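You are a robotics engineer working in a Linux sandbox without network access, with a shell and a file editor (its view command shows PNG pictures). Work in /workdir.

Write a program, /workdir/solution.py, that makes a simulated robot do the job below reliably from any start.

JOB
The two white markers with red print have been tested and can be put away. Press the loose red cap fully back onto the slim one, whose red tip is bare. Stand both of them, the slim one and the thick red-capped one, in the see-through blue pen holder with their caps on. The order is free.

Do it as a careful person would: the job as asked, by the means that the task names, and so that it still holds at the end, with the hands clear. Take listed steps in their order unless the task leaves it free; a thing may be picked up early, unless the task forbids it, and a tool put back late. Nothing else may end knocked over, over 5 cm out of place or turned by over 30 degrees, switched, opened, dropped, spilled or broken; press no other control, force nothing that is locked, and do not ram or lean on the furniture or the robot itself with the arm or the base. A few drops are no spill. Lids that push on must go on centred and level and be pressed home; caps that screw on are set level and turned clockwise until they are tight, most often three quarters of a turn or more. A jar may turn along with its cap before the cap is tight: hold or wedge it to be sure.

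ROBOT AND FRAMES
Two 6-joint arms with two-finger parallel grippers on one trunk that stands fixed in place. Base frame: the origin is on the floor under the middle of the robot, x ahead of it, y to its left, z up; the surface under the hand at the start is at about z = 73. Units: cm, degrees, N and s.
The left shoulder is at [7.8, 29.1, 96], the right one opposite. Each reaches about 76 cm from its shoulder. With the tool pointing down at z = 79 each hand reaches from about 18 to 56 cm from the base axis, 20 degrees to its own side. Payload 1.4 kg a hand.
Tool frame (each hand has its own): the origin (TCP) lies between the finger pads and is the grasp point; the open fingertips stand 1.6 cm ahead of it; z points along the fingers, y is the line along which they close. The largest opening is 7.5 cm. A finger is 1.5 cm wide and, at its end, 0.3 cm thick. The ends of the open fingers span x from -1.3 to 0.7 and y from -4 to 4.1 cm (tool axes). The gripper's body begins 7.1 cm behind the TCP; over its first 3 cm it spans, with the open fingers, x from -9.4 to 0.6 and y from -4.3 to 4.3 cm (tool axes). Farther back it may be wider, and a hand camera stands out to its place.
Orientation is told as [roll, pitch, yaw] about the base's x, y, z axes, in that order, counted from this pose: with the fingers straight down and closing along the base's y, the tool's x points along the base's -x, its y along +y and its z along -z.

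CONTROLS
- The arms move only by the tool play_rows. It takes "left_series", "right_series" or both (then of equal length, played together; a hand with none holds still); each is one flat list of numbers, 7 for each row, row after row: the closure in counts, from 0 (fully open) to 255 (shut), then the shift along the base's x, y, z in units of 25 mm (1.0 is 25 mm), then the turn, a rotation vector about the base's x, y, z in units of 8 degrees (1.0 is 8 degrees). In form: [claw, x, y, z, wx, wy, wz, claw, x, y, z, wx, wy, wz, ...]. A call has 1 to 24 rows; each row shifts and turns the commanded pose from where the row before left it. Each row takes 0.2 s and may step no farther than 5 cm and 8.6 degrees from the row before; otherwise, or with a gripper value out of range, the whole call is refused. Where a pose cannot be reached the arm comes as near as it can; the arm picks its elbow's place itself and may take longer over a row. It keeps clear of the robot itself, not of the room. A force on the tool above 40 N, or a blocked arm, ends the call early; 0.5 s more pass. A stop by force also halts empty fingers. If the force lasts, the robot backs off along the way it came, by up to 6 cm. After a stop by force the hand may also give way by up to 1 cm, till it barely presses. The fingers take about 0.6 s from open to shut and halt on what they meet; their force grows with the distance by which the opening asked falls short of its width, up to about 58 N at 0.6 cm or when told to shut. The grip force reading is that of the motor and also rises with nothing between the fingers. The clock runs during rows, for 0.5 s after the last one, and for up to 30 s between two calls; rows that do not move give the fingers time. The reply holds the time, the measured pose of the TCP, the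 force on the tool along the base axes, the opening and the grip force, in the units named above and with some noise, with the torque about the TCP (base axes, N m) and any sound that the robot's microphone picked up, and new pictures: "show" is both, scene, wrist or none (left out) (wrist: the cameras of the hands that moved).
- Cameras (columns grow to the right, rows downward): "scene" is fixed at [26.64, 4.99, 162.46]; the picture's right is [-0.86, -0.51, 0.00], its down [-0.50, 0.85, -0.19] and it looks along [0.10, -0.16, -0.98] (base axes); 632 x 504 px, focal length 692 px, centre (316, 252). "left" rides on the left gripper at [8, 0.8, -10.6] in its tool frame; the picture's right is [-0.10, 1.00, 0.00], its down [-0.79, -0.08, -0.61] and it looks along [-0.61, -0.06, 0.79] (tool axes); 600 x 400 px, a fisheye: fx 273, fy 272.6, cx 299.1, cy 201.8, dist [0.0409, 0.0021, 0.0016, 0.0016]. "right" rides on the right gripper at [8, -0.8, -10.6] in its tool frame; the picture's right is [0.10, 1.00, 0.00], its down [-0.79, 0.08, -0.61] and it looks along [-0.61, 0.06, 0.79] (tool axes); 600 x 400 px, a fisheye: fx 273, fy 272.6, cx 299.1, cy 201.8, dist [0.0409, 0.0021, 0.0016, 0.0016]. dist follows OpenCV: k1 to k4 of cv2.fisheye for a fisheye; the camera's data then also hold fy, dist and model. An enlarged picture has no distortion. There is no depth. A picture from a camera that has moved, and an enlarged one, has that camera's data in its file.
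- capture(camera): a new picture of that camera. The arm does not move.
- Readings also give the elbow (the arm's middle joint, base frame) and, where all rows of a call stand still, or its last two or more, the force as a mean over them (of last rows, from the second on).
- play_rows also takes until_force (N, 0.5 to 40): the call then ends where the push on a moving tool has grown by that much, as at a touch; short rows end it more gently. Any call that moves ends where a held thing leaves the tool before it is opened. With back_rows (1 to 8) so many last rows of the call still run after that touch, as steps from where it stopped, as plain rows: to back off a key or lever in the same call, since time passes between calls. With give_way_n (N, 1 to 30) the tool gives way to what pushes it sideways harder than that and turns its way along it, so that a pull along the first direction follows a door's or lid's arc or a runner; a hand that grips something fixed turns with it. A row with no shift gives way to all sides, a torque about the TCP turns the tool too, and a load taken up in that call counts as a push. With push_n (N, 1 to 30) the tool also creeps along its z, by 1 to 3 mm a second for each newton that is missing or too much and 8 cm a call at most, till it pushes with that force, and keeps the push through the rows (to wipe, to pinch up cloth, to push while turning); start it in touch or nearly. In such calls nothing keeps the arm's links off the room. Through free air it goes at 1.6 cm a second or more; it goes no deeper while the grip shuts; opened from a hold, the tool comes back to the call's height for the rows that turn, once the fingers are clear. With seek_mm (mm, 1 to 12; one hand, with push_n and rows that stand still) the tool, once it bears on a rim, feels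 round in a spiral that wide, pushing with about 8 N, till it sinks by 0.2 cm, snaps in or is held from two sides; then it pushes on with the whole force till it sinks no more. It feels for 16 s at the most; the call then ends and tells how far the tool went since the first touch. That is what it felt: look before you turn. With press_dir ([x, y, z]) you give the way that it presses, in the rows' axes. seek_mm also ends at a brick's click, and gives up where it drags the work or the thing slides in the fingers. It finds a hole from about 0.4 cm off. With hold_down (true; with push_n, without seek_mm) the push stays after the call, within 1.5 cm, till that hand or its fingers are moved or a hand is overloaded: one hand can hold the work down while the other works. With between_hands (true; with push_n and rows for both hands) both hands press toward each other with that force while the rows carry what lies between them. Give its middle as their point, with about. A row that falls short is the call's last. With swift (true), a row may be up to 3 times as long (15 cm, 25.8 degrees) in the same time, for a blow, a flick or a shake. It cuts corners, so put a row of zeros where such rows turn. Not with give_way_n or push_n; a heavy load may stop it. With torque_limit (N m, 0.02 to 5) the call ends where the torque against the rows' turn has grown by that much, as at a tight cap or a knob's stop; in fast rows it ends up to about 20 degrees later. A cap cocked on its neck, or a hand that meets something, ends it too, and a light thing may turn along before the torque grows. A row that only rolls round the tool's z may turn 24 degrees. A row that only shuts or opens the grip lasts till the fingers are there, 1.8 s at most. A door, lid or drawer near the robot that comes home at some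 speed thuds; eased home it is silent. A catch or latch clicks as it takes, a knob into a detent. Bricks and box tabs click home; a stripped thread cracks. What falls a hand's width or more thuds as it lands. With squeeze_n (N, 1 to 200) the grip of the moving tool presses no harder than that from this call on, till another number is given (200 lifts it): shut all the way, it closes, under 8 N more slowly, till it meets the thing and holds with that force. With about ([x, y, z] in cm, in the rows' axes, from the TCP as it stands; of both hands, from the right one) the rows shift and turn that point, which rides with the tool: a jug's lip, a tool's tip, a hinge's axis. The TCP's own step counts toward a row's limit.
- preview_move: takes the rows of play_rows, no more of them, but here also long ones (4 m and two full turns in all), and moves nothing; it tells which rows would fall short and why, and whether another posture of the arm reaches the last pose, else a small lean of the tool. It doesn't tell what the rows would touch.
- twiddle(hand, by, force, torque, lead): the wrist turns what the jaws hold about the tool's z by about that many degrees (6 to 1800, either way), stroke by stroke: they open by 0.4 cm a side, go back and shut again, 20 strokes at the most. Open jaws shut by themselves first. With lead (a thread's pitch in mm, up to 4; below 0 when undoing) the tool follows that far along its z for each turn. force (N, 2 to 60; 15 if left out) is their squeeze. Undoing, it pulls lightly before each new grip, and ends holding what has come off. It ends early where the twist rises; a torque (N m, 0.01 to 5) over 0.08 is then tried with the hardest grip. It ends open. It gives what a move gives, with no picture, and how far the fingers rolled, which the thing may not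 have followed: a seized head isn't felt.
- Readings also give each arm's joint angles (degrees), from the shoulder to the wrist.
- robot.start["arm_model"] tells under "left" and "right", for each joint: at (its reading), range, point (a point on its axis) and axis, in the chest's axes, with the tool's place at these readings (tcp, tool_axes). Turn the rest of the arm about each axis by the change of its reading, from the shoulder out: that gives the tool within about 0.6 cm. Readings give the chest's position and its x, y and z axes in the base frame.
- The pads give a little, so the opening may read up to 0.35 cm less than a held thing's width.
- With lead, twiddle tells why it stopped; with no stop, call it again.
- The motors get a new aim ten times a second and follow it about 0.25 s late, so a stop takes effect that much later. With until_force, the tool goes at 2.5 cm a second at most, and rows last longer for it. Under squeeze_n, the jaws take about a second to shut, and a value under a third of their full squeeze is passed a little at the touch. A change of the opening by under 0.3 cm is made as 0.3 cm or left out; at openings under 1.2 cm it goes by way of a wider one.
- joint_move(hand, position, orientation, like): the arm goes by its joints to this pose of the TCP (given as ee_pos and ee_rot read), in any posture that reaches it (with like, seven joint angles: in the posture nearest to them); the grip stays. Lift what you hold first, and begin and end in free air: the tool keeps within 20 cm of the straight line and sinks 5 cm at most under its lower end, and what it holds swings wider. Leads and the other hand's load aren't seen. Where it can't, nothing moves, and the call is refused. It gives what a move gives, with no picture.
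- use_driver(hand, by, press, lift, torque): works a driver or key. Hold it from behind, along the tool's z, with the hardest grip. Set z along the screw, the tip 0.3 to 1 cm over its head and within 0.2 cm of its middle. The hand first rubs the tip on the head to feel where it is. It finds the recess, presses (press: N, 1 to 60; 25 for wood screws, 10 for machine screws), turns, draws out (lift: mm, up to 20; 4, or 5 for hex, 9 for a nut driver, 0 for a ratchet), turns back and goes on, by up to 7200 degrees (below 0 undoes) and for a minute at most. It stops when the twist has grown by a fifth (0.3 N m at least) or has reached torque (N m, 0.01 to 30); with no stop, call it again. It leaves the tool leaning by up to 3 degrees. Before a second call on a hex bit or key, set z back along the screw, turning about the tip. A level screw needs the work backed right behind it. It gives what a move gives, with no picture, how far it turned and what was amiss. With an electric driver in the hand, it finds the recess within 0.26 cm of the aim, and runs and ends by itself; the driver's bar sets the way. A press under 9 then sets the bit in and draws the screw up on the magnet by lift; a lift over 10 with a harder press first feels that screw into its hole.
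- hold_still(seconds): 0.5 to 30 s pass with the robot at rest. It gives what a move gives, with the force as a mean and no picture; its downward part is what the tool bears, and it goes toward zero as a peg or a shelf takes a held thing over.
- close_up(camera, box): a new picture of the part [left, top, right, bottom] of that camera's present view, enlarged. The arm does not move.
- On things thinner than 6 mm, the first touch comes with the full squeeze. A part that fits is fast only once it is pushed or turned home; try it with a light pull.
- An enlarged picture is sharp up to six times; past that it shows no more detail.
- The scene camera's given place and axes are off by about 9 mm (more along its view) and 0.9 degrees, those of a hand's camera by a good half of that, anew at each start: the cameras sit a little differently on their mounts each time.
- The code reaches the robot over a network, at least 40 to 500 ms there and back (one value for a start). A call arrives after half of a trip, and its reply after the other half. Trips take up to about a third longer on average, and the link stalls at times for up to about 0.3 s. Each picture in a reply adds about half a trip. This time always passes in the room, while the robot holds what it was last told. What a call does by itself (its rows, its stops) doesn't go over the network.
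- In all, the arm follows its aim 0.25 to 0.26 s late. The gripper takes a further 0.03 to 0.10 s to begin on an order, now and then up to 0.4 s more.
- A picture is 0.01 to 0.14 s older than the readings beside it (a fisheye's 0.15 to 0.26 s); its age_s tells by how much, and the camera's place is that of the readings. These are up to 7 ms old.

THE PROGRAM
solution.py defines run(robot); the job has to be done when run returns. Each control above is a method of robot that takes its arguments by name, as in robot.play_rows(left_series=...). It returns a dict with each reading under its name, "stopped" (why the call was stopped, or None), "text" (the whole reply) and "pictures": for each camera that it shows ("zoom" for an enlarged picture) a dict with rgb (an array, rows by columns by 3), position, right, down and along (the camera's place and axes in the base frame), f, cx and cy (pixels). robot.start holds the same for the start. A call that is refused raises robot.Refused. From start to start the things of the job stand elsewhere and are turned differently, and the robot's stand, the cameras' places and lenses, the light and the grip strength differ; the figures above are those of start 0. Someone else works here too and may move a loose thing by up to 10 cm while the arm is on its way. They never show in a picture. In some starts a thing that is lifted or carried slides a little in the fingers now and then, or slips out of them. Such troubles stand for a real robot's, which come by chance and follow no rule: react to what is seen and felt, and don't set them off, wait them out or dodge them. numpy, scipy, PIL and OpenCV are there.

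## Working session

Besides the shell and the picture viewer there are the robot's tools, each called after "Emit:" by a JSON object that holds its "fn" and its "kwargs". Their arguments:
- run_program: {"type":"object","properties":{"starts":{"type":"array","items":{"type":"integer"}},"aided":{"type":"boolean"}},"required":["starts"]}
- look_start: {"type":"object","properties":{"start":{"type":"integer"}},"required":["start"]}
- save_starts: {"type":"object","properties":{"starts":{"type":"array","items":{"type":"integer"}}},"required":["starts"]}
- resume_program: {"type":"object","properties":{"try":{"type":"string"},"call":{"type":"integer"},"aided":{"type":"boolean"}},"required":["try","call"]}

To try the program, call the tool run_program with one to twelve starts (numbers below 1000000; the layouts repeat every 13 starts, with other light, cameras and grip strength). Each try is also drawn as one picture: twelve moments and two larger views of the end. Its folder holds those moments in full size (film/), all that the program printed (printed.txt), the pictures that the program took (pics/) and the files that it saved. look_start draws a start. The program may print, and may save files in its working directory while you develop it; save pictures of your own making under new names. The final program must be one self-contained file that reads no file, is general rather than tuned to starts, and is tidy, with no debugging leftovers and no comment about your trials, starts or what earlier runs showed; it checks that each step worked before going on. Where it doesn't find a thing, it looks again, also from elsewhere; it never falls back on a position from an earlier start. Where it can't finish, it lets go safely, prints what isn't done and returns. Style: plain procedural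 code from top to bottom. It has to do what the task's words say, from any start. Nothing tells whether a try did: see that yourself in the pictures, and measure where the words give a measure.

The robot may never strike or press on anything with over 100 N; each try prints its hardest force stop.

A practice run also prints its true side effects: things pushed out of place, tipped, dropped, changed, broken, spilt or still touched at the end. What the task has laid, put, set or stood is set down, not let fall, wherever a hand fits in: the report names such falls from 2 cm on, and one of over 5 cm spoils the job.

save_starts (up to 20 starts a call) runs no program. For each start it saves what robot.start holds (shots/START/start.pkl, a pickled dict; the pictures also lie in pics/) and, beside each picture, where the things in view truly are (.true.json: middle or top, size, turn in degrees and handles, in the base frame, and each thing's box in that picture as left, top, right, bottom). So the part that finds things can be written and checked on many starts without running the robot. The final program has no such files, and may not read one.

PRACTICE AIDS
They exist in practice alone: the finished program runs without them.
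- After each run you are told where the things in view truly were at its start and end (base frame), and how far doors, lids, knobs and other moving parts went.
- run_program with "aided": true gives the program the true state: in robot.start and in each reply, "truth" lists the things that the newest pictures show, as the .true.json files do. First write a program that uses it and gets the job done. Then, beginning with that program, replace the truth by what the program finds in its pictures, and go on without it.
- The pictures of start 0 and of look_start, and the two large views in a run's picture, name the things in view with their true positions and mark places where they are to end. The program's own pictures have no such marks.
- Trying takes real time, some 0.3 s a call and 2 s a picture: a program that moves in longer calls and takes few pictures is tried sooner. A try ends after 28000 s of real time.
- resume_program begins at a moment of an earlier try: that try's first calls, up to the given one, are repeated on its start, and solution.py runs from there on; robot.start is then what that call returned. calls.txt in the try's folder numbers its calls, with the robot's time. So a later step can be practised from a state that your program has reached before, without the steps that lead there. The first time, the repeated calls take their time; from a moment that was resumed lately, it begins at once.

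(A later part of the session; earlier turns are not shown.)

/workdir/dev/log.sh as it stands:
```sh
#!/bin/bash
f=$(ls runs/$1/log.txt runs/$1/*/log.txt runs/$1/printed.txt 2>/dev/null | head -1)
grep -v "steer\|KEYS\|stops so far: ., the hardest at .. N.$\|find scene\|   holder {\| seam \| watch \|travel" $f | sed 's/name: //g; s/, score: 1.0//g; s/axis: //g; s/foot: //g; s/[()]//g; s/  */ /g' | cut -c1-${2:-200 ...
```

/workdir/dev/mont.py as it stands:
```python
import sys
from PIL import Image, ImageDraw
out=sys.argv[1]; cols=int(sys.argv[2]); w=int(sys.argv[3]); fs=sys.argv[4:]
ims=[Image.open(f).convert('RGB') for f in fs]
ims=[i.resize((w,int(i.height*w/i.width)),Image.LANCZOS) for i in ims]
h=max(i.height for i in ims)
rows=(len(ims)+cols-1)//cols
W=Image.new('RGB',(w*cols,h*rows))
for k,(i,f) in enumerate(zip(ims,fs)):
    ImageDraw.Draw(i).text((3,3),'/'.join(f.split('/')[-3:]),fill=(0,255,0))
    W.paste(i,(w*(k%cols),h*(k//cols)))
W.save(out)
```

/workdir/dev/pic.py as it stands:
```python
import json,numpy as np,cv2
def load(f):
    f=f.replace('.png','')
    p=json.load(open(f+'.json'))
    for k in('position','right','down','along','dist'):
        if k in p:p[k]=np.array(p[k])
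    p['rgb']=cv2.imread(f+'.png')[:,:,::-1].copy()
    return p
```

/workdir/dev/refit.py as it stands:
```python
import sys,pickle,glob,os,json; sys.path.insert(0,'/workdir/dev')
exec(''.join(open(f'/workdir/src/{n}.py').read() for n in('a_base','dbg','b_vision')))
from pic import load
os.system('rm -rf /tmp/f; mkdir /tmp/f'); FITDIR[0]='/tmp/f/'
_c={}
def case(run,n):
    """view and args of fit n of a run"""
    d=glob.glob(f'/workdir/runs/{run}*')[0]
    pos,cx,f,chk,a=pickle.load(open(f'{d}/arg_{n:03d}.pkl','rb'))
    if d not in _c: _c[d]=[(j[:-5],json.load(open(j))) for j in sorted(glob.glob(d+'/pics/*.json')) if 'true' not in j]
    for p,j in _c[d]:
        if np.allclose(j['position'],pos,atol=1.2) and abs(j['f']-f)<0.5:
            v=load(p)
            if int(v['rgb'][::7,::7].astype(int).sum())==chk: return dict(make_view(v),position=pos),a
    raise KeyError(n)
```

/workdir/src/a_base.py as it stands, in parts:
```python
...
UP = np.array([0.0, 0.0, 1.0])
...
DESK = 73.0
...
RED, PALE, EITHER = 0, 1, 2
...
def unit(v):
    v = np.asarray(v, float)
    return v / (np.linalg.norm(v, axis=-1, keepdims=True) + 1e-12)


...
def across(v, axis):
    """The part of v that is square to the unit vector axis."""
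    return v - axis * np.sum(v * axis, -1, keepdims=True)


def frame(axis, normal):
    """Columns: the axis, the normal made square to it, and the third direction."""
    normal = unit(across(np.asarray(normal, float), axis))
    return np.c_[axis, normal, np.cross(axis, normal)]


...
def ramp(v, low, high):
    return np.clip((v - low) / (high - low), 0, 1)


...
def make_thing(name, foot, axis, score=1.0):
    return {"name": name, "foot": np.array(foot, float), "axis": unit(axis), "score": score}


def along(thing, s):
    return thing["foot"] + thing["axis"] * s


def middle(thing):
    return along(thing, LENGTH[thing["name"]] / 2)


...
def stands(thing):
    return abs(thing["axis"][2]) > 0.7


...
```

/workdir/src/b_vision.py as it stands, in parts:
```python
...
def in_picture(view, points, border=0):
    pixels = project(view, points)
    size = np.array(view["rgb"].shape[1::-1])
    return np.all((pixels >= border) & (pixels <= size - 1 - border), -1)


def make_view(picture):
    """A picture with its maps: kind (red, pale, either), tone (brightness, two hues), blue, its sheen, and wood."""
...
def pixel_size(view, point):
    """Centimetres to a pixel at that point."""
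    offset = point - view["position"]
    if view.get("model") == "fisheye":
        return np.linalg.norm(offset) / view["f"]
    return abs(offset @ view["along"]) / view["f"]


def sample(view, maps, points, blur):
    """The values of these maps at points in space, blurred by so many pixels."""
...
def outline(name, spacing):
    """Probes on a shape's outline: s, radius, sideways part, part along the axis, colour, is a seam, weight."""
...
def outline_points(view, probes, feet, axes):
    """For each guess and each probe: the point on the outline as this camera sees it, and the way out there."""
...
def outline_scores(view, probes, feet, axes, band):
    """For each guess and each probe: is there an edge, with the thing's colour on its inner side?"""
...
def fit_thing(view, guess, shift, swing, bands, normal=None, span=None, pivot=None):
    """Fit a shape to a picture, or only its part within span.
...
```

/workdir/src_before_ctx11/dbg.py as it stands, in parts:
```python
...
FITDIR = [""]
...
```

```bash
cd /workdir && dev/log.sh 034_start715 260 | grep -v -E "sight|thread|offset \[|steer" | tail -62
```

```text
[40|31] take over thick mid [31.06 -5.18 88.66] axis [-0.06 0.1 0.99] score 0.75 at [30.57 -0.01 94.97]
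[42|33] take over thick mid [31.14 -5.18 88.57] axis [-0.06 0.1 0.99] score 0.70 at [30.65 -2.51 94.35]
[43|34] off 0.08
[44|35] gap 1.6
[47|38] grip left {thick, [11.26, 0. , 4.91], [-0.94, 0. , -0.34]} -> {thick, [11.41, -0.02, 4.98], [-0.94, 0. , -0.35], score: 0.65} gap 1.6
[53|44] clip [-0.99 -0.1 0. ]
[53|44] SURVEY [53.44 -6.53 83.9 ] [bare mid [ 43.35 -16.91 73.65] axis [ 0. -1. 0.] score 0.94, cap mid [33.28 -8.51 75.15] axis [0. 0. 1.] score 0.92]
[53|44] insertion left 3.17, [ 0.94, -2.27, 0. ], [0.82, 0.57, 0. ]
[53|44] lookouts [4.18, [ 49.1 , -17.72, 96.14], [ 33.05, -9.88, 101.14]]
[58|46] grip left {thick, [11.41, -0.02, 4.98], [-0.94, 0. , -0.35], score: 0.65} -> {thick, [11.44, 0.02, 5.03], [-0.94, -0. , -0.35], score: 0.59} gap 1.6
[64|50] part 1
[68|54] enter miss [-2.59 1.06 3.95] surprise [ 0.16 -0.27 0.26]
[75|60] rim -1.93
[82|67] floor 0.79
[87|71] in holder right thick mid [54.91 -7.99 82.32] axis [-0.01 0.01 1. ] score 0.94
[93|77] clip [-0.99 -0.1 0. ]
[93|77] SURVEY [53.44 -6.53 83.9 ] [bare mid [ 43.35 -16.91 73.65] axis [ 0. -1. 0.] score 0.94, cap mid [33.28 -8.5 75.15] axis [0. 0. 1.] score 0.92]
[93|77] take cap 0.62, left, {cap, [0.75, 0. , 3.6 ], [-0.37, 0. , -0.93]}, [ 0.64, -0.77, 0. ] easy 0.45
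[99|79] pick cap mid [ 33.78 -10.97 75.06] axis [-0.01 0.07 1. ] score 0.96 at [33.75 -8.12 83.92] aside 0
[101|81] pick cap mid [ 33.77 -10.61 75.07] axis [-0.04 0.08 1. ] score 0.90 at [ 34.22 -10.09 79.35] aside 0
[104|84] pick cap mid [ 33.77 -10.52 75.39] axis [-0.05 0.07 1. ] score 0.90 at [ 34.24 -10.15 78.01] aside 0
[105|85] off 0.2
[110|87] gap 1.25
[111|89] grip left {cap, [0.75, 0. , 3.6 ], [-0.37, 0. , -0.93]} -> {cap, [0.63, 0.06, 3.33], [-0.37, -0. , -0.93], score: 0.91} gap 1.25
[116|90] take bare 0.29, right, {bare, [-7.35, 0. , 3.57], [ 0.94, 0. , -0.34]}, [-1., -0., 0.] easy 0.17
[119|92] pick bare mid [ 45.26 -15.79 73.64] axis [ 0.03 -1. 0.01] score 0.94 at [ 43.77 -18.84 82.18] aside 0
[122|94] pick bare mid [ 45.04 -15.88 73.64] axis [ 0.02 -1. 0.01] score 0.76 at [ 44.93 -17.5 77.28] aside 0
[129|101] touch 0.29
[130|102] gap 1.12
[132|104] grip right {bare, [-7.35, 0. , 3.57], [ 0.94, 0. , -0.34]} -> {bare, [-6.94, -0.05, 3.7 ], [ 0.93, 0.02, -0.36], score: 0.41} gap 1.12
[132|104] capping 2.04, [33., -0., 73.], [0.95, 0.31, 0. ], [ 0.77, -0.64, 0. ]
[140|107] grip right {bare, [-6.94, -0.05, 3.7 ], [ 0.93, 0.02, -0.36], score: 0.41} -> {bare, [-7.25, -0.11, 3.95], [ 0.93, 0.01, -0.36], score: 0.46} gap 1.12
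[151|119] stand -0.3
[155|121] grip left {cap, [0.63, 0.06, 3.33], [-0.37, -0. , -0.93], score: 0.91} -> {cap, [0.61, 0.04, 3.28], [-0.37, -0. , -0.93], score: 0.92} gap 1.25
[155|122] nib for left bare mid [33.26 -3.51 78.86] axis [-0.04 0.03 1. ] score 0.87 for right bare mid [33.28 0.13 79.07] axis [-0.01 -0.02 1. ] score 0.46
[194|166] press 7 [-0.1 0.04 -0.1 ] F [0.7, 0.5, 8.4] R [33.61 -0.9 80.87]
[195|167] TEXT [heard: snap]
[195|167] press 14 [-0.21 0.25 -0.35] F [-2.0, 1.6, 12.9] R [33.61 -0.9 80.86]
[197|168] press 21 [-0.35 0.29 -0.6 ] F [-0.2, 0.3, 21.6] R [33.61 -0.9 80.86]
[206|173] seat cap mid [33.19 0.09 84.09] axis [-0.02 -0.05 1. ] score 0.69 9.17
[206|173] handover [0.35, [29.46, -3.01, 87.65], [1., 0., 0.]] {slim, [11.26, 0. , 4.91], [-0.94, 0. , -0.34]}
[210|175] grip right {slim, [-7.17, 0.11, 4.03], [ 0.93, -0.01, -0.37], score: 0.46} -> {slim, [-7.04, 0.02, 4.35], [ 0.92, -0. , -0.4 ], score: 0.46} gap 1.12
[214|177] offered slim mid [29.5 -2.57 88.98] axis [-0.06 -0.04 1. ] score 0.89 for giver slim mid [28.96 -1.72 86.67] axis [ 0.01 -0.04 1. ] score 0.47
[214|178] take over slim mid [29.45 -3.34 89.05] axis [-0.05 0.1 0.99] score 0.72 at [29.48 6.31 95.48]
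[217|180] take over slim mid [29.29 -3.25 88.89] axis [-0.05 0.1 0.99] score 0.69 at [28.83 1.85 95.42]
[219|183] take over slim mid [29.28 -3.25 88.76] axis [-0.05 0.1 0.99] score 0.67 at [29.07 -0.56 94.59]
[221|184] off 0.12
[222|185] gap 1.41
[225|188] grip left {slim, [11.26, 0. , 4.91], [-0.94, 0. , -0.34]} -> {slim, [11.31, 0.1 , 4.95], [-0.94, -0. , -0.35], score: 0.61} gap 1.38
[231|192] SURVEY [53.44 -6.53 83.9 ] []
[231|192] insertion left 1.66, [-0.72, 2.35, 0. ], [0.91, 0.42, 0. ]
[231|192] lookouts [3.82, [ 46.56, -17.95, 100.15], [ 35.38, -6.29, 103.84]]
[234|194] grip left {slim, [11.31, 0.1 , 4.95], [-0.94, -0. , -0.35], score: 0.61} -> {slim, [11.25, 0.16, 4.98], [-0.94, -0. , -0.35], score: 0.57} gap 1.38
[241|198] part 1
[246|202] enter miss [-2.24 1.17 6.5 ] surprise [ 0.47 -1.39 0.57]
[250|205] part 1
[254|209] enter miss [-0.74 -1.28 2.22] surprise [-0.24 -0.03 -0.21]
[260|214] rim -1.65
[268|221] floor 1.27
[272|225] in holder right slim mid [ 54.92 -11.1 83.46] axis [-0.03 0.04 1. ] score 0.94
[278|234] SURVEY [53.45 -6.18 83.9 ] []
[278|234] FAILED look_for_strays [thick, slim],
```

```bash
cd /workdir && dev/log.sh 034_start715 300 | tail -42 | grep -v "^\S* *steer" | head -40; grep -n "steer" runs/034_start715/log.txt | tail -24; ls runs/034_start715/fit_* | tail -22
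```

```text
[177|147] thread halt 2 mouth 10.98 miss [0.05 0.18 0.01] 0.19 lean 0.98 way [0.03 0.06 1. ]
[181|151] sight right bare mid [33.34 0.23 79.12] axis [-0.03 -0.03 1. ] score 0.46 cap mid [33.13 0.03 85.39] axis [-0.01 -0.03 1. ] score 0.44
[181|152] sight left bare mid [33.02 -3.35 78.67] axis [-0.03 0.06 1. ] score 0.43 cap mid [33.08 -2.47 85.59] axis [-0.04 0.05 1. ] score 0.88
[181|152] offset [-0.1 0.1 -0.07] resid [-0.01 0.03 -0.01 -0.03] tilts [ 0.92 -0.22] lean [0.82 0.61 0. ]
[181|152] thread halt 2 mouth 10.51 miss [-0.11 0.1 0. ] 0.14 lean 1.02 way [0.03 0.06 1. ]
[186|156] sight right bare mid [33.33 0.24 79.12] axis [-0.03 -0.04 1. ] score 0.46 cap mid [33.18 0.01 85.72] axis [-0.02 -0.03 1. ] score 0.46
[186|157] sight left bare mid [33. -3.34 78.67] axis [-0.03 0.06 1. ] score 0.44 cap mid [33.15 -2.54 85.89] axis [-0.04 0.05 1. ] score 0.87
[186|157] offset [0.01 0.01 0.05] resid [-0.01 0.02 -0.01 -0.02] tilts [0.11 0.04] lean [ 0.08 0.15 -0. ]
[186|157] thread halt 2 mouth 10.87 miss [0.01 0.01 0. ] 0.02 lean 0.17 way [0.02 0.05 1. ]
[189|161] sight right bare mid [33.33 0.24 79.12] axis [-0.03 -0.04 1. ] score 0.46 cap mid [33.08 0.01 84.73] axis [-0.04 -0.03 1. ] score 0.42
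[189|162] sight left bare mid [32.96 -3.3 78.66] axis [-0.03 0.06 1. ] score 0.61 cap mid [33.06 -2.55 84.91] axis [-0.04 0.05 1. ] score 0.87
[189|162] offset [-0.09 -0. -0.02] resid [-0.01 0.02 -0.01 -0.02] tilts [-0.54 -0.05] lean [-0.44 -0.57 0. ]
[189|162] thread halt 3 mouth 9.89 miss [-0.09 -0. -0. ] 0.09 lean 0.72 way [0.02 0.02 1. ]
[194|166] press 7 [-0.1 0.04 -0.1 ] F [0.7, 0.5, 8.4] R [33.61 -0.9 80.87]
[195|167] TEXT [heard: snap]
[195|167] press 14 [-0.21 0.25 -0.35] F [-2.0, 1.6, 12.9] R [33.61 -0.9 80.86]
[197|168] press 21 [-0.35 0.29 -0.6 ] F [-0.2, 0.3, 21.6] R [33.61 -0.9 80.86]
[206|173] seat cap mid [33.19 0.09 84.09] axis [-0.02 -0.05 1. ] score 0.69 9.17
[206|173] handover [0.35, [29.46, -3.01, 87.65], [1., 0., 0.]] {slim, [11.26, 0. , 4.91], [-0.94, 0. , -0.34]}
[210|175] grip right {slim, [-7.17, 0.11, 4.03], [ 0.93, -0.01, -0.37], score: 0.46} -> {slim, [-7.04, 0.02, 4.35], [ 0.92, -0. , -0.4 ], score: 0.46} gap 1.12
[214|177] offered slim mid [29.5 -2.57 88.98] axis [-0.06 -0.04 1. ] score 0.89 for giver slim mid [28.96 -1.72 86.67] axis [ 0.01 -0.04 1. ] score 0.47
[214|178] take over slim mid [29.45 -3.34 89.05] axis [-0.05 0.1 0.99] score 0.72 at [29.48 6.31 95.48]
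[217|180] take over slim mid [29.29 -3.25 88.89] axis [-0.05 0.1 0.99] score 0.69 at [28.83 1.85 95.42]
[219|183] take over slim mid [29.28 -3.25 88.76] axis [-0.05 0.1 0.99] score 0.67 at [29.07 -0.56 94.59]
[221|184] off 0.12
[222|185] gap 1.41
[225|188] grip left {slim, [11.26, 0. , 4.91], [-0.94, 0. , -0.34]} -> {slim, [11.31, 0.1 , 4.95], [-0.94, -0. , -0.35], score: 0.61} gap 1.38
[231|192] SURVEY [53.44 -6.53 83.9 ] []
[231|192] insertion left 1.66, [-0.72, 2.35, 0. ], [0.91, 0.42, 0. ]
[231|192] lookouts [3.82, [ 46.56, -17.95, 100.15], [ 35.38, -6.29, 103.84]]
[234|194] grip left {slim, [11.31, 0.1 , 4.95], [-0.94, -0. , -0.35], score: 0.61} -> {slim, [11.25, 0.16, 4.98], [-0.94, -0. , -0.35], score: 0.57} gap 1.38
[241|198] offset [-2.24 1.17 6.5 ] resid [ 0.01 0.09 0.01 -0.09] tilts [4.91 2.25] lean [ 3.87 -1.71 0. ]
[241|198] part 1
[246|202] enter miss [-2.24 1.17 6.5 ] surprise [ 0.47 -1.39 0.57]
[250|205] offset [-0.74 -1.28 2.22] resid [ 0.01 -0.11 0.01 0.11] tilts [-6.61 1.58] lean [ 3.95 5.58 -0. ]
[250|205] part 1
[254|209] enter miss [-0.74 -1.28 2.22] surprise [-0.24 -0.03 -0.21]
[260|214] rim -1.65
[268|221] floor 1.27
[272|225] in holder right slim mid [ 54.92 -11.1 83.46] axis [-0.03 0.04 1. ] score 0.94
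236:[217|179]       steer l by [-0.39 -4.49 -0.08] off [-0.26  0.03  0.02] 0.5 lag [-0.14 -0.01 -0.39] w [0.1 1.6 0.4 1.  0.8 0.7] Fz 3.2
238:[219|181]       steer l by [ 0.14 -2.35 -0.82] off [-0.17  0.22 -0.28] 0.5 lag [ 0.16 -0.32  0.11] w [0.4 1.6 0.7 1.4 1.2 1.1] Fz 0.8
239:[219|182]       steer l by [ 0.17 -0.22  0.28] off [ 0.1  -0.06 -0.01] 0.1 lag [ 0.06 -0.26  0.13] w [0.4 1.4 0.4 1.5 1.2 1. ] Fz 0.6
241:[221|184]       steer l by [-0.07 -1.39 -0.48] off [-0.12 -0.   -0.02] 0.1 lag [ 0.16 -0.26  0.15] w [0.2 1.5 0.6 1.5 1.1 1.1] Fz 1.1
244:[225|187]       steer r by [ 2.04 -4.19  1.8 ] off [-0.01 -0.07  0.14] 0.5 lag [ 0.07 -0.16 -0.28] w [0.2 1.7 0.1 0.  0.  0. ] Fz 1.0
267:[243|199]       steer l by [ 1.41 -0.81 -0.09] off [ 0.09 -0.1   0.14] 0.5 lag [-0.03 -0.34 -0.42] w [0.2 1.5 0.8 1.2 0.7 0.5] Fz -0.1
268:[245|200]       steer l by [-0.09  0.1  -5.14] off [-0.07 -0.18  0.35] 0.5 lag [-0.12 -0.11 -0.73] w [0.3 1.6 1.  1.  0.6 0.2] Fz 2.2
269:[246|201]       steer l by [ 0.07  0.18 -0.35] off [ 0.02  0.12 -0.16] 0.5 lag [-0.18 -0.03 -0.95] w [0.3 1.6 0.9 0.8 0.3 0.3] Fz 0.1
283:[252|206]       steer l by [-0.09  0.09 -0.08] off [-0.13 -0.21  0.14] 0.7 lag [-0.02 -0.15  1.18] w [0.2 1.7 0.7 0.8 0.8 0.2] Fz -1.9
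284:[253|207]       steer l by [ 0.13  0.21 -0.86] off [ 0.22 -0.12  0.45] 0.7 lag [-0.17  0.1  -1.17] w [0.3 1.7 1.3 0.7 0.4 0.2] Fz 2.5
285:[254|208]       steer l by [-0.22  0.12 -0.45] off [ 0.03 -0.01 -0.29] 0.3 lag [-0.44  0.13 -1.1 ] w [0.3 1.4 1.3 0.8 0.5 0.2] Fz 1.2
289:[256|210]       steer l by [ 0.21  0.04 -0.5 ] off [-0.1  -0.08  0.04] 0.1 lag [-0.2   0.13 -0.89] w [0.4 1.5 1.1 0.5 0.6 0.1] Fz 1.4
290:[257|211]       steer l by [ 0.1   0.08 -0.5 ] off [-0.08 -0.07 -0.2 ] 0.5 lag [-0.12  0.21 -0.69] w [0.5 1.3 1.2 0.9 0.6 0.2] Fz 1.5
291:[258|212]       steer l by [ 0.08  0.07 -0.5 ] off [-0.05 -0.    0.11] 0.2 lag [-0.08  0.21 -0.79] w [0.5 1.4 1.3 1.  0.5 0.3] Fz 1.5
292:[259|213]       steer l by [ 0.05  0.   -0.5 ] off [-0.05  0.09  0.02] 0.1 lag [ 0.06  0.21 -0.84] w [0.5 1.7 1.  1.1 0.4 0.3] Fz 1.9
293:[260|214]       steer l by [ 0.05 -0.09 -0.5 ] off [-0.01  0.02 -0.13] 0.1 lag [-0.02  0.13 -0.69] w [0.5 1.6 0.8 0.7 0.4 0.3] Fz 0.8
295:[261|215]       steer l by [ 0.01 -0.02 -2.35] off [ 0.11 -0.08  0.14] 0.1 lag [-0.18  0.23 -0.82] w [0.5 1.5 1.3 1.1 0.4 0.3] Fz 1.5
296:[262|216]       steer l by [-0.11  0.08 -2.64] off [-0.04 -0.    0.11] 0.3 lag [-0.19  0.25 -0.9 ] w [0.5 1.7 1.  0.7 0.4 0.4] Fz 2.6
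297:[264|217]       steer l by [ 0.04  0.   -2.61] off [-0.09 -0.02 -0.08] 0.2 lag [-0.14  0.29 -0.81] w [0.5 1.6 0.8 0.5 0.3 0.2] Fz 2.6
298:[264|218]       steer l by [ 0.09  0.02 -0.4 ] off [ 0.11 -0.01  0.31] 0.4 lag [-0.18  0.37 -1.13] w [0.5 1.8 0.9 0.3 0.3 0.3] Fz 2.5
299:[265|219]       steer l by [-0.11  0.01 -0.4 ] off [ 0.   -0.17  0.35] 0.7 lag [-0.52  0.18 -1.56] w [0.4 2.1 0.8 0.  0.5 0.3] Fz 1.9
300:[266|220]       steer l by [-0.    0.17 -0.4 ] off [ 0.17 -0.04  0.41] 0.7 lag [-0.1   0.38 -1.44] w [0.3 2.3 0.6 0.2 0.6 0.2] Fz 2.1
301:[268|221]       steer l by [-0.17  0.04 -0.4 ] off [ 0.01 -0.2   0.38] 0.8 lag [-0.6   0.44 -2.21] w [0.2 2.5 0.5 0.  0.7 0.2] Fz 3.9
303:[272|224]       steer l by [-2.23  4.16  2.65] off [ 0.16 -0.07  0.29] 0.6 lag [-0.24  0.31  0.26] w [0.7 1.5 1.1 0.4 0.7 0. ] Fz -2.1
runs/034_start715/fit_081_holder.jpg
runs/034_start715/fit_082_slim.jpg
runs/034_start715/fit_083_slim.jpg
runs/034_start715/fit_084_holder.jpg
runs/034_start715/fit_085_slim.jpg
runs/034_start715/fit_086_slim.jpg
runs/034_start715/fit_087_holder.jpg
runs/034_start715/fit_088_slim.jpg
runs/034_start715/fit_089_slim.jpg
runs/034_start715/fit_090_holder.jpg
runs/034_start715/fit_091_slim.jpg
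runs/034_start715/fit_092_slim.jpg
runs/034_start715/fit_093_holder.jpg
runs/034_start715/fit_094_slim.jpg
runs/034_start715/fit_095_slim.jpg
runs/034_start715/fit_096_slim.jpg
runs/034_start715/fit_097_holder.jpg
runs/034_start715/fit_098_thick.jpg
runs/034_start715/fit_099_slim.jpg
runs/034_start715/fit_100_slim.jpg
runs/034_start715/fit_101_slim.jpg
runs/034_start715/fit_102_slim.jpg
```

```bash
cd /workdir && grep -n -E "watch|seam" runs/034_start715/log.txt | cut -c1-330 | tail -14; cd runs/034_start715; python3 ../../dev/mont.py /tmp/m.jpg 4 400 fit_080* fit_083* fit_086* fit_089* fit_092* fit_095* fit_096* fit_097*
```

```text
78:[68|54]    seam 0.81 body 0.4
79:[68|54]    watch {top: ([56.13, -5.2 , 84.68]), spin: (248.88), score: 0.90, axis: ([-0.02, -0.02,  1.  ])} thick mid [57.87 -7.55 92.72] axis [-0.06 -0.01  1.  ] score 0.40 own thick mid [56.57 -9.2  93.58] axis [-0.06  0.04  1.  ] score 0.60
259:[237|196]    seam 0.96 body 0.36
260:[237|196]    watch {top: ([55.75, -5.73, 84.33]), spin: (248.42), score: 0.78, axis: ([-0.04,  0.01,  1.  ])} slim mid [52.66 -2.47 97.2 ] axis [ 0.03 -0.03  1.  ] score 0.36 own slim mid [52.96 -3.86 98.62] axis [-0.02  0.01  1.  ] score 0.58
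263:[241|198]    seam 0.87 body 0.46
264:[241|198]    watch {top: ([55.77, -5.28, 84.58]), spin: (248.55), score: 0.89, axis: ([-0.01, -0.02,  1.  ])} slim mid [54.   -2.07 97.46] axis [-0.01 -0.06  1.  ] score 0.46 own slim mid [52.96 -3.88 98.63] axis [-0.02  0.01  1.  ] score 0.58
270:[246|202]    seam 0.96 body 0.39
271:[246|202]    watch {top: ([55.54, -5.27, 84.75]), spin: (248.50), score: 0.87, axis: ([-0.01, -0.01,  1.  ])} slim mid [56.44 -3.4  92.16] axis [-0.1   0.09  0.99] score 0.39 own slim mid [54.73 -4.71 93.44] axis [-0.08  0.03  1.  ] score 0.58
275:[246|203]    seam 0.96 body 0.38
276:[246|203]    watch {top: ([55.58, -5.28, 84.73]), spin: (248.72), score: 0.87, axis: ([-0.01, -0.02,  1.  ])} slim mid [56.49 -3.39 92.13] axis [-0.09  0.09  0.99] score 0.38 own slim mid [54.73 -4.71 93.44] axis [-0.08  0.03  1.  ] score 0.58
279:[250|205]    seam 0.94 body 0.45
280:[250|205]    watch {top: ([55.82, -6.14, 84.55]), spin: (248.04), score: 0.73, axis: ([-0.04,  0.02,  1.  ])} slim mid [54.87 -3.82 92.02] axis [-0.03 -0.01  1.  ] score 0.45 own slim mid [54.62 -4.78 93.37] axis [-0.08  0.03  1.  ] score 0.58
286:[254|209]    seam 0.94 body 0.49
287:[254|209]    watch {top: ([55.9 , -5.99, 84.36]), spin: (248.02), score: 0.73, axis: ([-0.06,  0.02,  1.  ])} slim mid [55.12 -2.91 90.85] axis [-0.09 -0.11  0.99] score 0.49 own slim mid [54.92 -4.16 92.29] axis [-0.14 -0.07  0.99] score 0.58
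```

View /tmp/m.jpg

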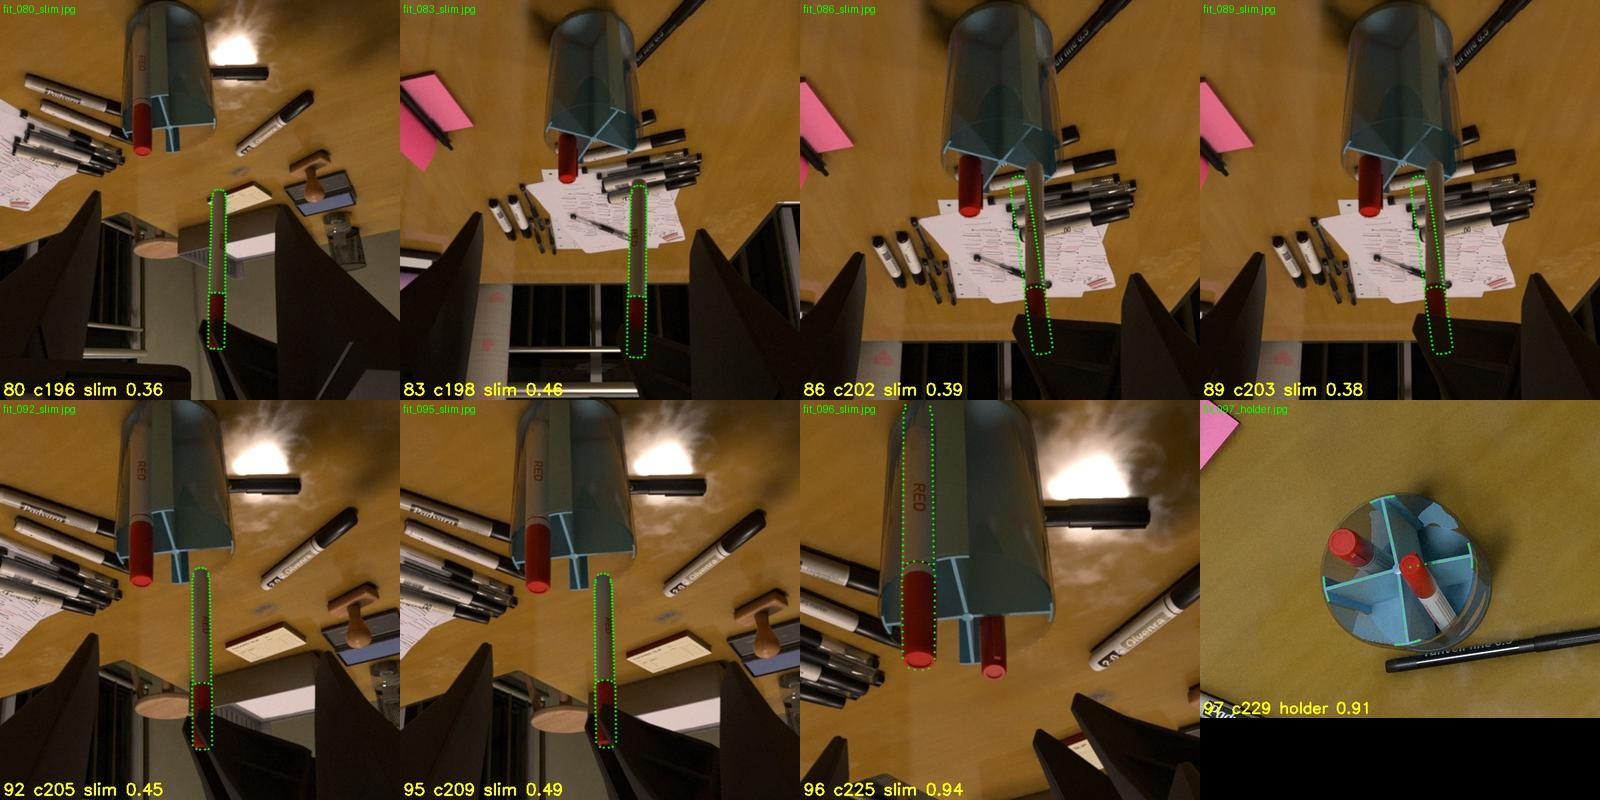

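```bash
cd /workdir && ls runs | tail -32 | tr '\n' ' '; for d in runs/03[2-4]*; do echo -n "$(basename $d): "; grep -E "enter miss" $d/log.txt | sed -E 's/.*surprise \[ *([-0-9. ]+)\]/\1/' | awk '{printf "%.2f ", sqrt($1*$1+$2*$2+$3*$3)}'; echo -n " | body: "; grep -E "seam" $d/log.txt | awk '{printf "%s ", $5}'; echo; done
```

```text
029_start605 029_start606 029_start607 029_start608 029_start609 029_start610 029_start611 029_start612 030_start607 031_start605 032_start600 032_start602 032_start603 032_start605 032_start606 032_start607 033_start702 033_start703 033_start706 033_start713 034_start715 034_start716 034_start717 034_start718 034_start719 034_start720 034_start722 034_start723 034_start724 034_start725 034_start726 034_start727 032_start600:  | body: 
032_start602:  | body: 
032_start603:  | body: 
032_start605:  | body: 
032_start606:  | body: 
032_start607:  | body: 
033_start702: 0.36  | body: 0.45 0.74 0.67 
033_start703: 0.24  | body: 0.48 0.74 0.65 
033_start706: 0.08  | body: 0.68 0.68 0.66 
033_start713: 0.12  | body: 0.56 0.68 0.66 
034_start715: 0.41 1.57 0.32  | body: 0.37 0.49 0.4 0.36 0.46 0.39 0.38 0.45 0.49 
034_start716: 0.10 0.16  | body: 0.52 0.81 0.69 0.48 0.84 0.72 
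034_start717: 0.26 0.45  | body: 0.6 0.76 0.72 0.53 0.78 0.69 
034_start718: 0.05  | body: 0.52 0.75 0.64 
034_start719: 0.26 0.08 0.09  | body: 0.63 0.78 0.64 0.7 0.63 0.67 0.62 0.82 0.71 
034_start720: 0.19 0.41  | body: 0.45 0.73 0.66 0.36 0.75 0.63 
034_start722: 0.27 0.05  | body: 0.49 0.83 0.73 0.58 0.78 0.7 
034_start723: 0.17 0.02  | body: 0.59 0.76 0.65 0.49 0.66 0.66 
034_start724: 0.26 0.28  | body: 0.49 0.76 0.69 0.41 0.64 0.58 
034_start725: 0.19 0.54  | body: 0.58 0.73 0.66 0.43 0.7 0.59 
034_start726: 0.09 0.37  | body: 0.57 0.8 0.74 0.45 0.68 0.63 
034_start727: 0.18 0.16  | body: 0.51 0.7 0.65 0.53 0.78 0.64 
```

```bash
cd /workdir && dev/log.sh 034_start719 260 | grep -E "enter|rim|floor|part|insertion|FAILED|STOP|BLOCK|in holder"; cat > /tmp/collect.py <<'E'
exec(open('/workdir/dev/refit.py').read())
import glob,pickle,os
cases=[]
for d in sorted(glob.glob('/workdir/runs/03[34]*')):
    for f in sorted(glob.glob(d+'/arg_*.pkl')):
        a=pickle.load(open(f,'rb'))[4]
        if len(a)==7 and list(a[2])==[3.5,1]:
            n=int(f[-7:-4]); v,a=case(os.path.basename(d),n)
            cases.append((os.path.basename(d),n,{k:v[k] for k in v if k in('rgb','position','right','down','along','f','cx','cy','fy','model','dist')},a))
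pickle.dump(cases,open('/tmp/body_cases.pkl','wb')); print(len(cases))
E
python3 /tmp/collect.py
```

```text
[62|46] insertion left 3.83, [ 2.14, -1.21, 0. ], [0.64, 0.77, 0. ]
[78|52] part 1
[84|56] enter miss [-0.48 1.11 4.21] surprise [-0.06 -0.19 -0.17]
[87|58] rim 0.57
[94|62] part 1
[99|66] enter miss [-0.24 -0.06 2.7 ] surprise [-0.03 0.06 0.04]
[108|73] rim -1.79
[120|82] floor 0.0
[125|86] in holder right thick mid [ 61.08 -10.33 80.17] axis [ 0.03 -0.02 1. ] score 0.93
[340|237] insertion left 1.65, [-2.14, 1.2 , 0. ], [0.77, 0.64, 0. ]
[353|243] part 1
[359|247] enter miss [-0.2 0.74 6.55] surprise [-0.04 -0. -0.08]
[367|253] rim -1.83
[380|263] floor 0.01
[385|267] in holder right slim mid [ 57.42 -11.46 80.24] axis [0.01 0.03 1. ] score 0.95
[392|280] FAILED look_for_strays [thick, slim],Traceback (most recent call last):
  File "/tmp/collect.py", line 8, in <module>
    n=int(f[-7:-4]); v,a=case(os.path.basename(d),n)
                         ~~~~^^^^^^^^^^^^^^^^^^^^^^^
  File "<string>", line 15, in case
KeyError: 20
```

```bash
cd /workdir && sed -i 's/            n=int(f\[-7:-4\]); v,a=case(os.path.basename(d),n)/            n=int(f[-7:-4])\n            try: v,a=case(os.path.basename(d),n)\n            except KeyError: print("miss",d,n); continue/' /tmp/collect.py && python3 /tmp/collect.py; ls runs/034_start715/pics | head -5; ls runs/034_start715/pics | wc -l;  ls runs/033_start702/pics | wc -l
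```

```text
miss /workdir/runs/034_start725 20
miss /workdir/runs/034_start725 78
85
000_left.json
000_left.png
000_right.json
000_right.png
000_scene.json
160
52
```

```bash
cd /workdir && cat > /tmp/t.py <<'E'
exec(open('/workdir/dev/refit.py').read())
import pickle
cases=pickle.load(open('/tmp/body_cases.pkl','rb'))
def terms(view,probes,feet,axes,band):
    points, normals = outline_points(view, probes, feet, axes)
    pixel = pixel_size(view, points[0].mean(0))
    band = max(band, 1.2 * pixel)
    depth = np.minimum(band, np.maximum(probes[:, 1], 0.3 * np.abs(probes[:, 3])))[:, None]
    inner, inner_tone = sample(view, ("kind", "tone"), points - normals * depth, 0.5 * band / pixel)
    outer, outer_tone = sample(view, ("kind", "tone"), points + normals * band, 0.5 * band / pixel)
    nxt, = sample(view, ("tone",), points - normals * depth + axes[:,None]*0.3*np.where(probes[:,3:4]==0,1,0), 0.5 * band / pixel)
    index, colour = np.arange(len(probes)), probes[:, 4].astype(int)
    inner, outer = inner[:, index, colour], outer[:, index, colour]
    rough=np.linalg.norm(inner_tone - nxt, axis=-1)
    res=[]
    step = np.maximum(np.linalg.norm(inner_tone - outer_tone, axis=-1) - 0.08, 0)
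    edge = step / (step + 0.25) * np.where(colour == RED, 0.7 * inner, 0.35 + 0.55 * inner)
    base=edge + (1 - edge) * np.maximum(inner - outer, 0)
    res.append(base)
    res.append(base*ramp(rough,0.3,0.05))
    res.append(base*ramp(rough,0.2,0.05))
    res.append(base*ramp(rough,0.3,0.05)-0.3*ramp(rough,0.05,0.3))
    return res
rows=[]
for d,n,pic,a in cases:
    v=dict(make_view(pic),position=np.array(pic['position']))
    g,shift,swing,bands,normal,span,pivot=a
    name=g['name']; probes=outline(name,(span[1]-span[0])/26); probes=probes[(probes[:,0]>=span[0])&(probes[:,0]<=span[1])]
    probes=probes[in_picture(v,g['foot']+probes[:,:1]*g['axis'],3)]
    w=probes[:,6]/probes[:,6].sum()
    D=frame(g['axis'],normal).T
    A,Z=map(np.ravel,np.meshgrid(np.arange(-12,12.1,0.25),np.arange(-1.5,1.51,0.3),indexing='ij'))
    axes=unit(g['axis']+np.radians(A)[:,None]*D[1]); feet=along(g,pivot)+Z[:,None]*D[2]-pivot*axes
    out=[]
    for r in terms(v,probes,feet,axes,0.12):
        s=(r@w).reshape(97,-1).max(1); i=np.argmax(s); ang=-12+0.25*i
        far=np.abs(np.arange(97)-i)*0.25>2.0
        out.append((ang,s[i],s[i]-s[far].max()))
    rows.append(out)
    if min(o[2] for o in out)<0.1 or np.ptp([o[0] for o in out])>0.6: print(d,n,'  '.join('%5.1f %.2f %.2f |'%o for o in out))
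R=np.array(rows); print(R.mean(0), np.percentile(R,10,axis=0))
E
python3 /tmp/t.py
```

```text
034_start715 26  -3.5 0.43 0.08 |   -3.5 0.38 0.10 |   -3.5 0.37 0.09 |   -3.5 0.34 0.10 |
034_start715 80  -3.5 0.38 0.09 |   -4.0 0.36 0.10 |   -4.0 0.36 0.10 |   -4.0 0.34 0.12 |
034_start715 83  -4.8 0.43 0.06 |   -3.8 0.40 0.08 |   -3.8 0.39 0.08 |   -3.8 0.38 0.09 |
034_start715 86  -5.0 0.40 0.03 |   -4.0 0.36 0.06 |   -4.0 0.35 0.06 |   -4.0 0.33 0.10 |
034_start715 89  -5.0 0.41 0.03 |   -4.0 0.37 0.06 |   -4.0 0.36 0.06 |   -4.0 0.34 0.11 |
034_start715 92  -4.5 0.43 0.10 |   -4.5 0.41 0.11 |   -4.5 0.40 0.12 |   -4.5 0.39 0.12 |
034_start720 74   5.0 0.36 0.08 |    5.0 0.34 0.09 |    5.0 0.33 0.08 |    5.0 0.32 0.09 |
034_start726 101   0.8 0.47 0.07 |    0.8 0.44 0.07 |    0.8 0.43 0.06 |    0.8 0.41 0.07 |
[[-1.09  0.63  0.18]
 [-1.09  0.56  0.19]
 [-1.09  0.55  0.19]
 [-1.09  0.53  0.21]] [[-5.    0.44  0.1 ]
 [-4.75  0.41  0.11]
 [-4.75  0.4   0.11]
 [-4.75  0.38  0.12]]
```

```bash
cd /workdir && cat > /tmp/t.py <<'E'
exec(open('/workdir/dev/refit.py').read())
import pickle
cases=pickle.load(open('/tmp/body_cases.pkl','rb'))
rows=[]
for d,n,pic,a in cases:
    v=dict(make_view(pic),position=np.array(pic['position']))
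    g,shift,swing,bands,normal,span,seam=a
    name=g['name']; probes=outline(name,0.4); probes=probes[probes[:,0]<seam]
    w=probes[:,6]/probes[:,6].sum()
    side=frame(g['axis'],normal)[:,1]
    A=np.arange(-12,12.1,0.25)
    axes=unit(g['axis']+np.radians(A)[:,None]*side); feet=along(g,seam)-seam*axes
    base=outline_scores(v,probes,feet,axes,0.12)@w
    out=[]
    res=[base]
    for offs,k in (([-0.45,0.45],0.5),([-0.45,0,0.45],0.5),([-0.45,0,0.45],1.0),([-0.45,0.45],1.0)):
        pts=feet[:,None,None]+axes[:,None,None]*np.arange(0.5,seam-0.3,0.3)[:,None]+np.array(offs)[:,None,None]*side
        tone=sample(v,['tone'],pts.reshape(len(A),-1,3),0.06/pixel_size(v,g['foot']))[0].reshape(*pts.shape)
        rough=ramp(np.linalg.norm(np.diff(tone,axis=2),axis=-1),0.05,0.3).mean((1,2))
        res.append(base-k*rough)
    for s in res:
        i=np.argmax(s); far=np.abs(A-A[i])>2.0
        out.append((A[i],s[i],s[i]-s[far].max()))
    rows.append(out)
    if min(o[2] for o in out)<0.1 or np.ptp([o[0] for o in out])>0.6: print(d,n,'  '.join('%5.1f %.2f %.2f |'%o for o in out))
R=np.array(rows); print(R.mean(0), np.percentile(R,10,axis=0),R.min(0))
E
python3 /tmp/t.py
```

```text
034_start715 23  -3.8 0.35 0.14 |   -3.8 0.28 0.11 |   -3.8 0.30 0.12 |   -3.5 0.24 0.09 |   -3.5 0.22 0.07 |
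034_start715 26  -3.5 0.32 0.11 |   -4.5 0.26 0.04 |   -3.5 0.26 0.10 |   -4.5 0.22 0.05 |   -4.5 0.21 0.07 |
034_start715 80  -3.5 0.23 0.07 |   -3.8 0.21 0.14 |   -3.8 0.22 0.13 |   -3.8 0.21 0.16 |   -3.8 0.19 0.17 |
034_start715 83  -4.8 0.32 0.06 |   -4.5 0.30 0.11 |   -4.8 0.31 0.10 |   -4.5 0.29 0.14 |   -4.5 0.28 0.12 |
034_start715 86  -5.0 0.28 0.05 |   -4.2 0.25 0.09 |   -4.2 0.25 0.09 |   -4.2 0.23 0.11 |   -4.2 0.23 0.10 |
034_start715 89  -5.0 0.28 0.05 |   -4.2 0.25 0.10 |   -4.2 0.26 0.10 |   -4.2 0.24 0.13 |   -4.2 0.24 0.12 |
034_start718 26  -1.5 0.55 0.20 |   -2.0 0.49 0.22 |   -2.0 0.50 0.22 |   -2.0 0.45 0.22 |   -2.2 0.45 0.23 |
034_start720 74   5.2 0.26 0.09 |    5.0 0.25 0.10 |    5.2 0.25 0.09 |    5.2 0.24 0.10 |    5.0 0.24 0.11 |
034_start722 20   0.8 0.40 0.16 |    0.8 0.34 0.13 |    1.0 0.34 0.15 |    1.2 0.29 0.15 |    0.5 0.29 0.11 |
034_start722 78   0.5 0.39 0.07 |    0.5 0.37 0.14 |    0.5 0.35 0.12 |    0.5 0.32 0.18 |    0.2 0.36 0.22 |
034_start726 101   0.5 0.30 0.08 |    0.5 0.28 0.12 |    0.5 0.28 0.11 |    0.5 0.27 0.13 |    0.5 0.25 0.14 |
[[-1.15  0.53  0.21]
 [-1.18  0.49  0.23]
 [-1.16  0.49  0.23]
 [-1.17  0.45  0.24]
 [-1.2   0.45  0.25]] [[-5.    0.31  0.12]
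 [-4.75  0.28  0.14]
 [-4.75  0.27  0.12]
 [-4.75  0.24  0.15]
 [-4.75  0.24  0.14]] [[-10.     0.21   0.05]
 [-10.25   0.17   0.04]
 [-10.     0.16   0.09]
 [-10.25   0.1    0.05]
 [-10.25   0.13   0.07]]
```

```bash
cd /workdir && grep -l "widths" runs/*/log.txt | tr '\n' ' '; echo; for f in $(grep -l "widths" runs/*/log.txt); do ls $(dirname $f)/arg_001.pkl 2>/dev/null; done; grep -h -A1 "widths" runs/02*/log.txt runs/03*/log.txt | grep find | cut -c1-150 | head -40
```

```text
runs/022_start300/log.txt runs/022_start301/log.txt runs/022_start302/log.txt runs/022_start303/log.txt runs/022_start304/log.txt runs/022_start306/log.txt runs/022_start307/log.txt runs/022_start308/log.txt runs/023_start300/log.txt runs/023_start301/log.txt runs/023_start302/log.txt runs/023_start304/log.txt runs/023_start306/log.txt runs/023_start307/log.txt runs/023_start308/log.txt runs/024_start402/log.txt runs/024_start403/log.txt runs/028_start503/log.txt runs/029_start601/log.txt runs/034_start718/log.txt 
runs/022_start300/arg_001.pkl
runs/022_start301/arg_001.pkl
runs/022_start302/arg_001.pkl
runs/022_start303/arg_001.pkl
runs/022_start304/arg_001.pkl
runs/022_start306/arg_001.pkl
runs/022_start307/arg_001.pkl
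runs/022_start308/arg_001.pkl
runs/023_start300/arg_001.pkl
runs/023_start301/arg_001.pkl
runs/023_start302/arg_001.pkl
runs/023_start304/arg_001.pkl
runs/023_start306/arg_001.pkl
runs/023_start307/arg_001.pkl
runs/023_start308/arg_001.pkl
runs/024_start402/arg_001.pkl
runs/024_start403/arg_001.pkl
runs/028_start503/arg_001.pkl
runs/029_start601/arg_001.pkl
runs/034_start718/arg_001.pkl
[114|73]    find scene rough 0.92 cap mid [40.59  1.08 73.66] axis [-0.41  0.91  0.  ] score 0.98
[334|197]    find scene rough 0.92 cap mid [42.88 16.85 73.66] axis [-0.48 -0.88  0.  ] score 0.94
[91|78]    find scene rough 0.88 cap mid [28.45  2.75 73.66] axis [-0.02  1.    0.  ] score 0.85
[254|198]    find scene rough 0.89 cap mid [37.87 12.58 73.66] axis [-0.55 -0.84  0.  ] score 0.89
[100|74]    find scene rough 0.88 cap mid [31.88 -3.01 73.66] axis [0.22 0.98 0.  ] score 0.91
[312|216]    find scene rough 0.88 cap mid [34.61 15.71 73.66] axis [-0.46 -0.89  0.  ] score 0.95
[102|77]    find scene rough 0.91 cap mid [ 48.24 -10.79  73.66] axis [-0.22 -0.98  0.  ] score 0.95
[143|108]    find scene rough 0.91 cap mid [41.31 -5.26 73.66] axis [-0.48  0.88  0.  ] score 0.87
[286|205]    find scene rough 0.92 cap mid [38.72 20.03 73.66] axis [-0.52 -0.86  0.  ] score 0.92
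[110|77]    find scene rough 0.9 cap mid [41.12 -8.53 73.66] axis [0.98 0.2  0.  ] score 0.96
[100|68]    find scene rough 0.89 cap mid [30.47 20.01 73.66] axis [-0.44 -0.9   0.  ] score 0.95
[131|90]    find scene rough 0.88 cap mid [32.16 20.79 73.66] axis [-0.47 -0.88  0.  ] score 0.95
[319|215]    find scene rough 0.88 cap mid [34.56 14.55 73.66] axis [-0.43 -0.9   0.  ] score 0.84
[107|75]    find scene rough 0.88 cap mid [35.32 -6.71 73.66] axis [ 0.39 -0.92  0.  ] score 0.85
[154|108]    find scene rough 0.89 cap mid [ 37.49 -13.81  73.66] axis [-0.48  0.88  0.  ] score 0.88
[311|207]    find scene rough 0.9 cap mid [38.31 20.06 73.66] axis [-0.54 -0.84  0.  ] score 0.88
[158|128]    find scene rough 0.9 cap mid [35.5  -2.76 73.66] axis [-0.59  0.81  0.  ] score 0.94
[115|71]    find scene rough 0.92 cap mid [40.67  0.87 73.66] axis [-0.53  0.85  0.  ] score 0.95
[165|103]    find scene rough 0.92 cap mid [33.27  4.73 73.66] axis [0.5  0.87 0.  ] score 0.96
[90|76]    find scene rough 0.89 cap mid [30.88  4.36 73.66] axis [-0.61  0.79  0.  ] score 0.93
[108|91]    find scene rough 0.9 cap mid [30.81  4.3  73.66] axis [-0.6  0.8  0. ] score 0.93
[124|106]    find scene rough 0.89 cap mid [30.81  4.3  73.66] axis [-0.6  0.8  0. ] score 0.93
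[159|135]    find scene rough 0.89 cap mid [32.05  5.47 73.66] axis [0.58 0.82 0.  ] score 0.89
[104|74]    find scene rough 0.87 cap mid [31.46 -3.62 73.66] axis [-0.25  0.97  0.  ] score 0.85
[111|77]    find scene rough 0.89 cap mid [39.96 -7.06 73.66] axis [-0.04  1.    0.  ] score 0.87
[156|109]    find scene rough 0.9 cap mid [ 36.73 -10.66  73.66] axis [-0.49  0.87  0.  ] score 0.92
[134|89]    find scene rough 0.89 cap mid [40.68  7.63 73.66] axis [-0.63  0.78  0.  ] score 0.91
[169|115]    find scene rough 0.89 cap mid [38.62  4.61 73.66] axis [-0.55  0.83  0.  ] score 0.95
[213|145]    find scene rough 0.89 cap mid [38.14 -0.02 73.66] axis [0.51 0.86 0.  ] score 0.96
[280|188]    find scene rough 0.89 cap mid [40.74 14.39 73.66] axis [0.9  0.43 0.  ] score 0.97
[109|75]    find scene rough 0.89 cap mid [34.5  -8.33 73.66] axis [ 0.27 -0.96  0.  ] score 0.94
[94|78]    find scene rough 0.9 cap mid [35.86 -2.76 73.66] axis [-0.76  0.64  0.  ] score 0.94
[270|189]    find scene rough 0.79 cap mid [ 24.93 -29.36  73.66] axis [-0.98 -0.19  0.  ] score 0.54
[270|190]    find scene rough 0.47 cap mid [ 71.44 -21.42  73.66] axis [ 0.26 -0.97  0.  ] score 0.48
[270|191]    find scene rough 0.43 cap mid [ 69.48 -20.14  73.66] axis [0.97 0.26 0.  ] score 0.42
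[270|192]    find scene rough 0.43 cap mid [ 64.42 -23.04  73.66] axis [-0.24  0.97  0.  ] score 0.50
[276|195]    find right rough 0.27 cap mid [ 70.6  -21.49  73.66] axis [-0.98 -0.22  0.  ] score 0.32
[276|196]    find right rough 0.26 cap mid [ 66.35 -22.51  73.66] axis [0.98 0.22 0.  ] score 0.39
[276|197]    find right rough 0.26 cap mid [ 65.86 -27.26  73.66] axis [-0.33  0.94  0.  ] score 0.31
[276|198]    find right rough 0.21 cap mid [ 72.86 -22.65  73.66] axis [ 0.51 -0.86  0.  ] score 0.11
```

```bash
cd /workdir && cat > /tmp/t.py <<'E'
exec(open('/workdir/dev/refit.py').read())
import glob,pickle,os
FITDIR[0]='/tmp/f/'
def debug_fit(*a): pass
seen=set(); nstand=0
for d in sorted(glob.glob('/workdir/runs/02[239]*')+glob.glob('/workdir/runs/034*')):
    for f in sorted(glob.glob(d+'/arg_*.pkl')):
        pos,_,_,_,a=pickle.load(open(f,'rb'))
        if len(a)==7 and a[0]['name']=='cap' and list(a[1])==[0.6,0.5,0.8] and pos[2]>130 and a[0]['score']>0.7:
            key=(d,tuple(np.round(a[0]['foot'])))
            if key in seen: continue
            seen.add(key)
            n=int(f[-7:-4])
            try: v,a=case(os.path.basename(d),n)
            except KeyError: continue
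            g=a[0]; out=[]
            c=middle(g); ray=c-v['position']
            el=np.degrees(np.arctan2(-ray[2],np.hypot(*ray[:2])))
            if stands(g):
                cl=v['position']+ray*(DESK+0.66-v['position'][2])/ray[2]; ax=unit(across(ray,UP))
                gs=[g,make_thing('cap',cl-ax*2.15,ax)]
            else:
                cs=v['position']+ray*(DESK+2.15-v['position'][2])/ray[2]
                gs=[make_thing('cap',cs-UP*2.15,UP),g]
            s=[fit_thing(v,h,[0.6,0.5,0.8],[2 if stands(h) else 6,2],[0.4,0.2,0.1])['score'] for h in gs]
            print(os.path.basename(d),n,'guess','S' if stands(g) else 'L','el %.0f'%el,'stand %.2f lie %.2f diff %.2f'%(s[0],s[1],s[0]-s[1]))
E
python3 /tmp/t.py > /tmp/o.txt; grep " S " /tmp/o.txt | sort -k12 -n | awk '{print $1,$6,$8,$10,$12}' | head -12; echo; grep " L " /tmp/o.txt | sort -k12 -n -r | awk '{print $1,$6,$8,$10,$12}' | head -14
```

```text
022_start304 80 0.86 0.82 0.05
022_start308 85 0.86 0.81 0.06
034_start725 67 0.87 0.47 0.40
034_start727 71 0.84 0.44 0.40
029_start608 70 0.88 0.45 0.44
029_start610 71 0.86 0.42 0.44
034_start724 68 0.89 0.43 0.45
029_start602 73 0.90 0.42 0.48
034_start722 71 0.90 0.42 0.48
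034_start720 76 0.88 0.39 0.49
034_start723 73 0.89 0.40 0.49
023_start306 71 0.91 0.40 0.50

023_start302 83 0.85 0.85 0.00
022_start301 76 0.84 0.85 -0.01
034_start718 46 0.94 0.96 -0.02
022_start303 76 0.86 0.87 -0.02
022_start307 83 0.84 0.88 -0.03
022_start306 69 0.81 0.84 -0.03
023_start306 74 0.87 0.91 -0.04
022_start307 85 0.81 0.85 -0.04
023_start304 80 0.87 0.92 -0.05
022_start301 78 0.84 0.89 -0.05
023_start308 86 0.87 0.94 -0.06
023_start301 77 0.83 0.89 -0.06
023_start301 77 0.87 0.93 -0.06
022_start302 83 0.85 0.91 -0.06
```

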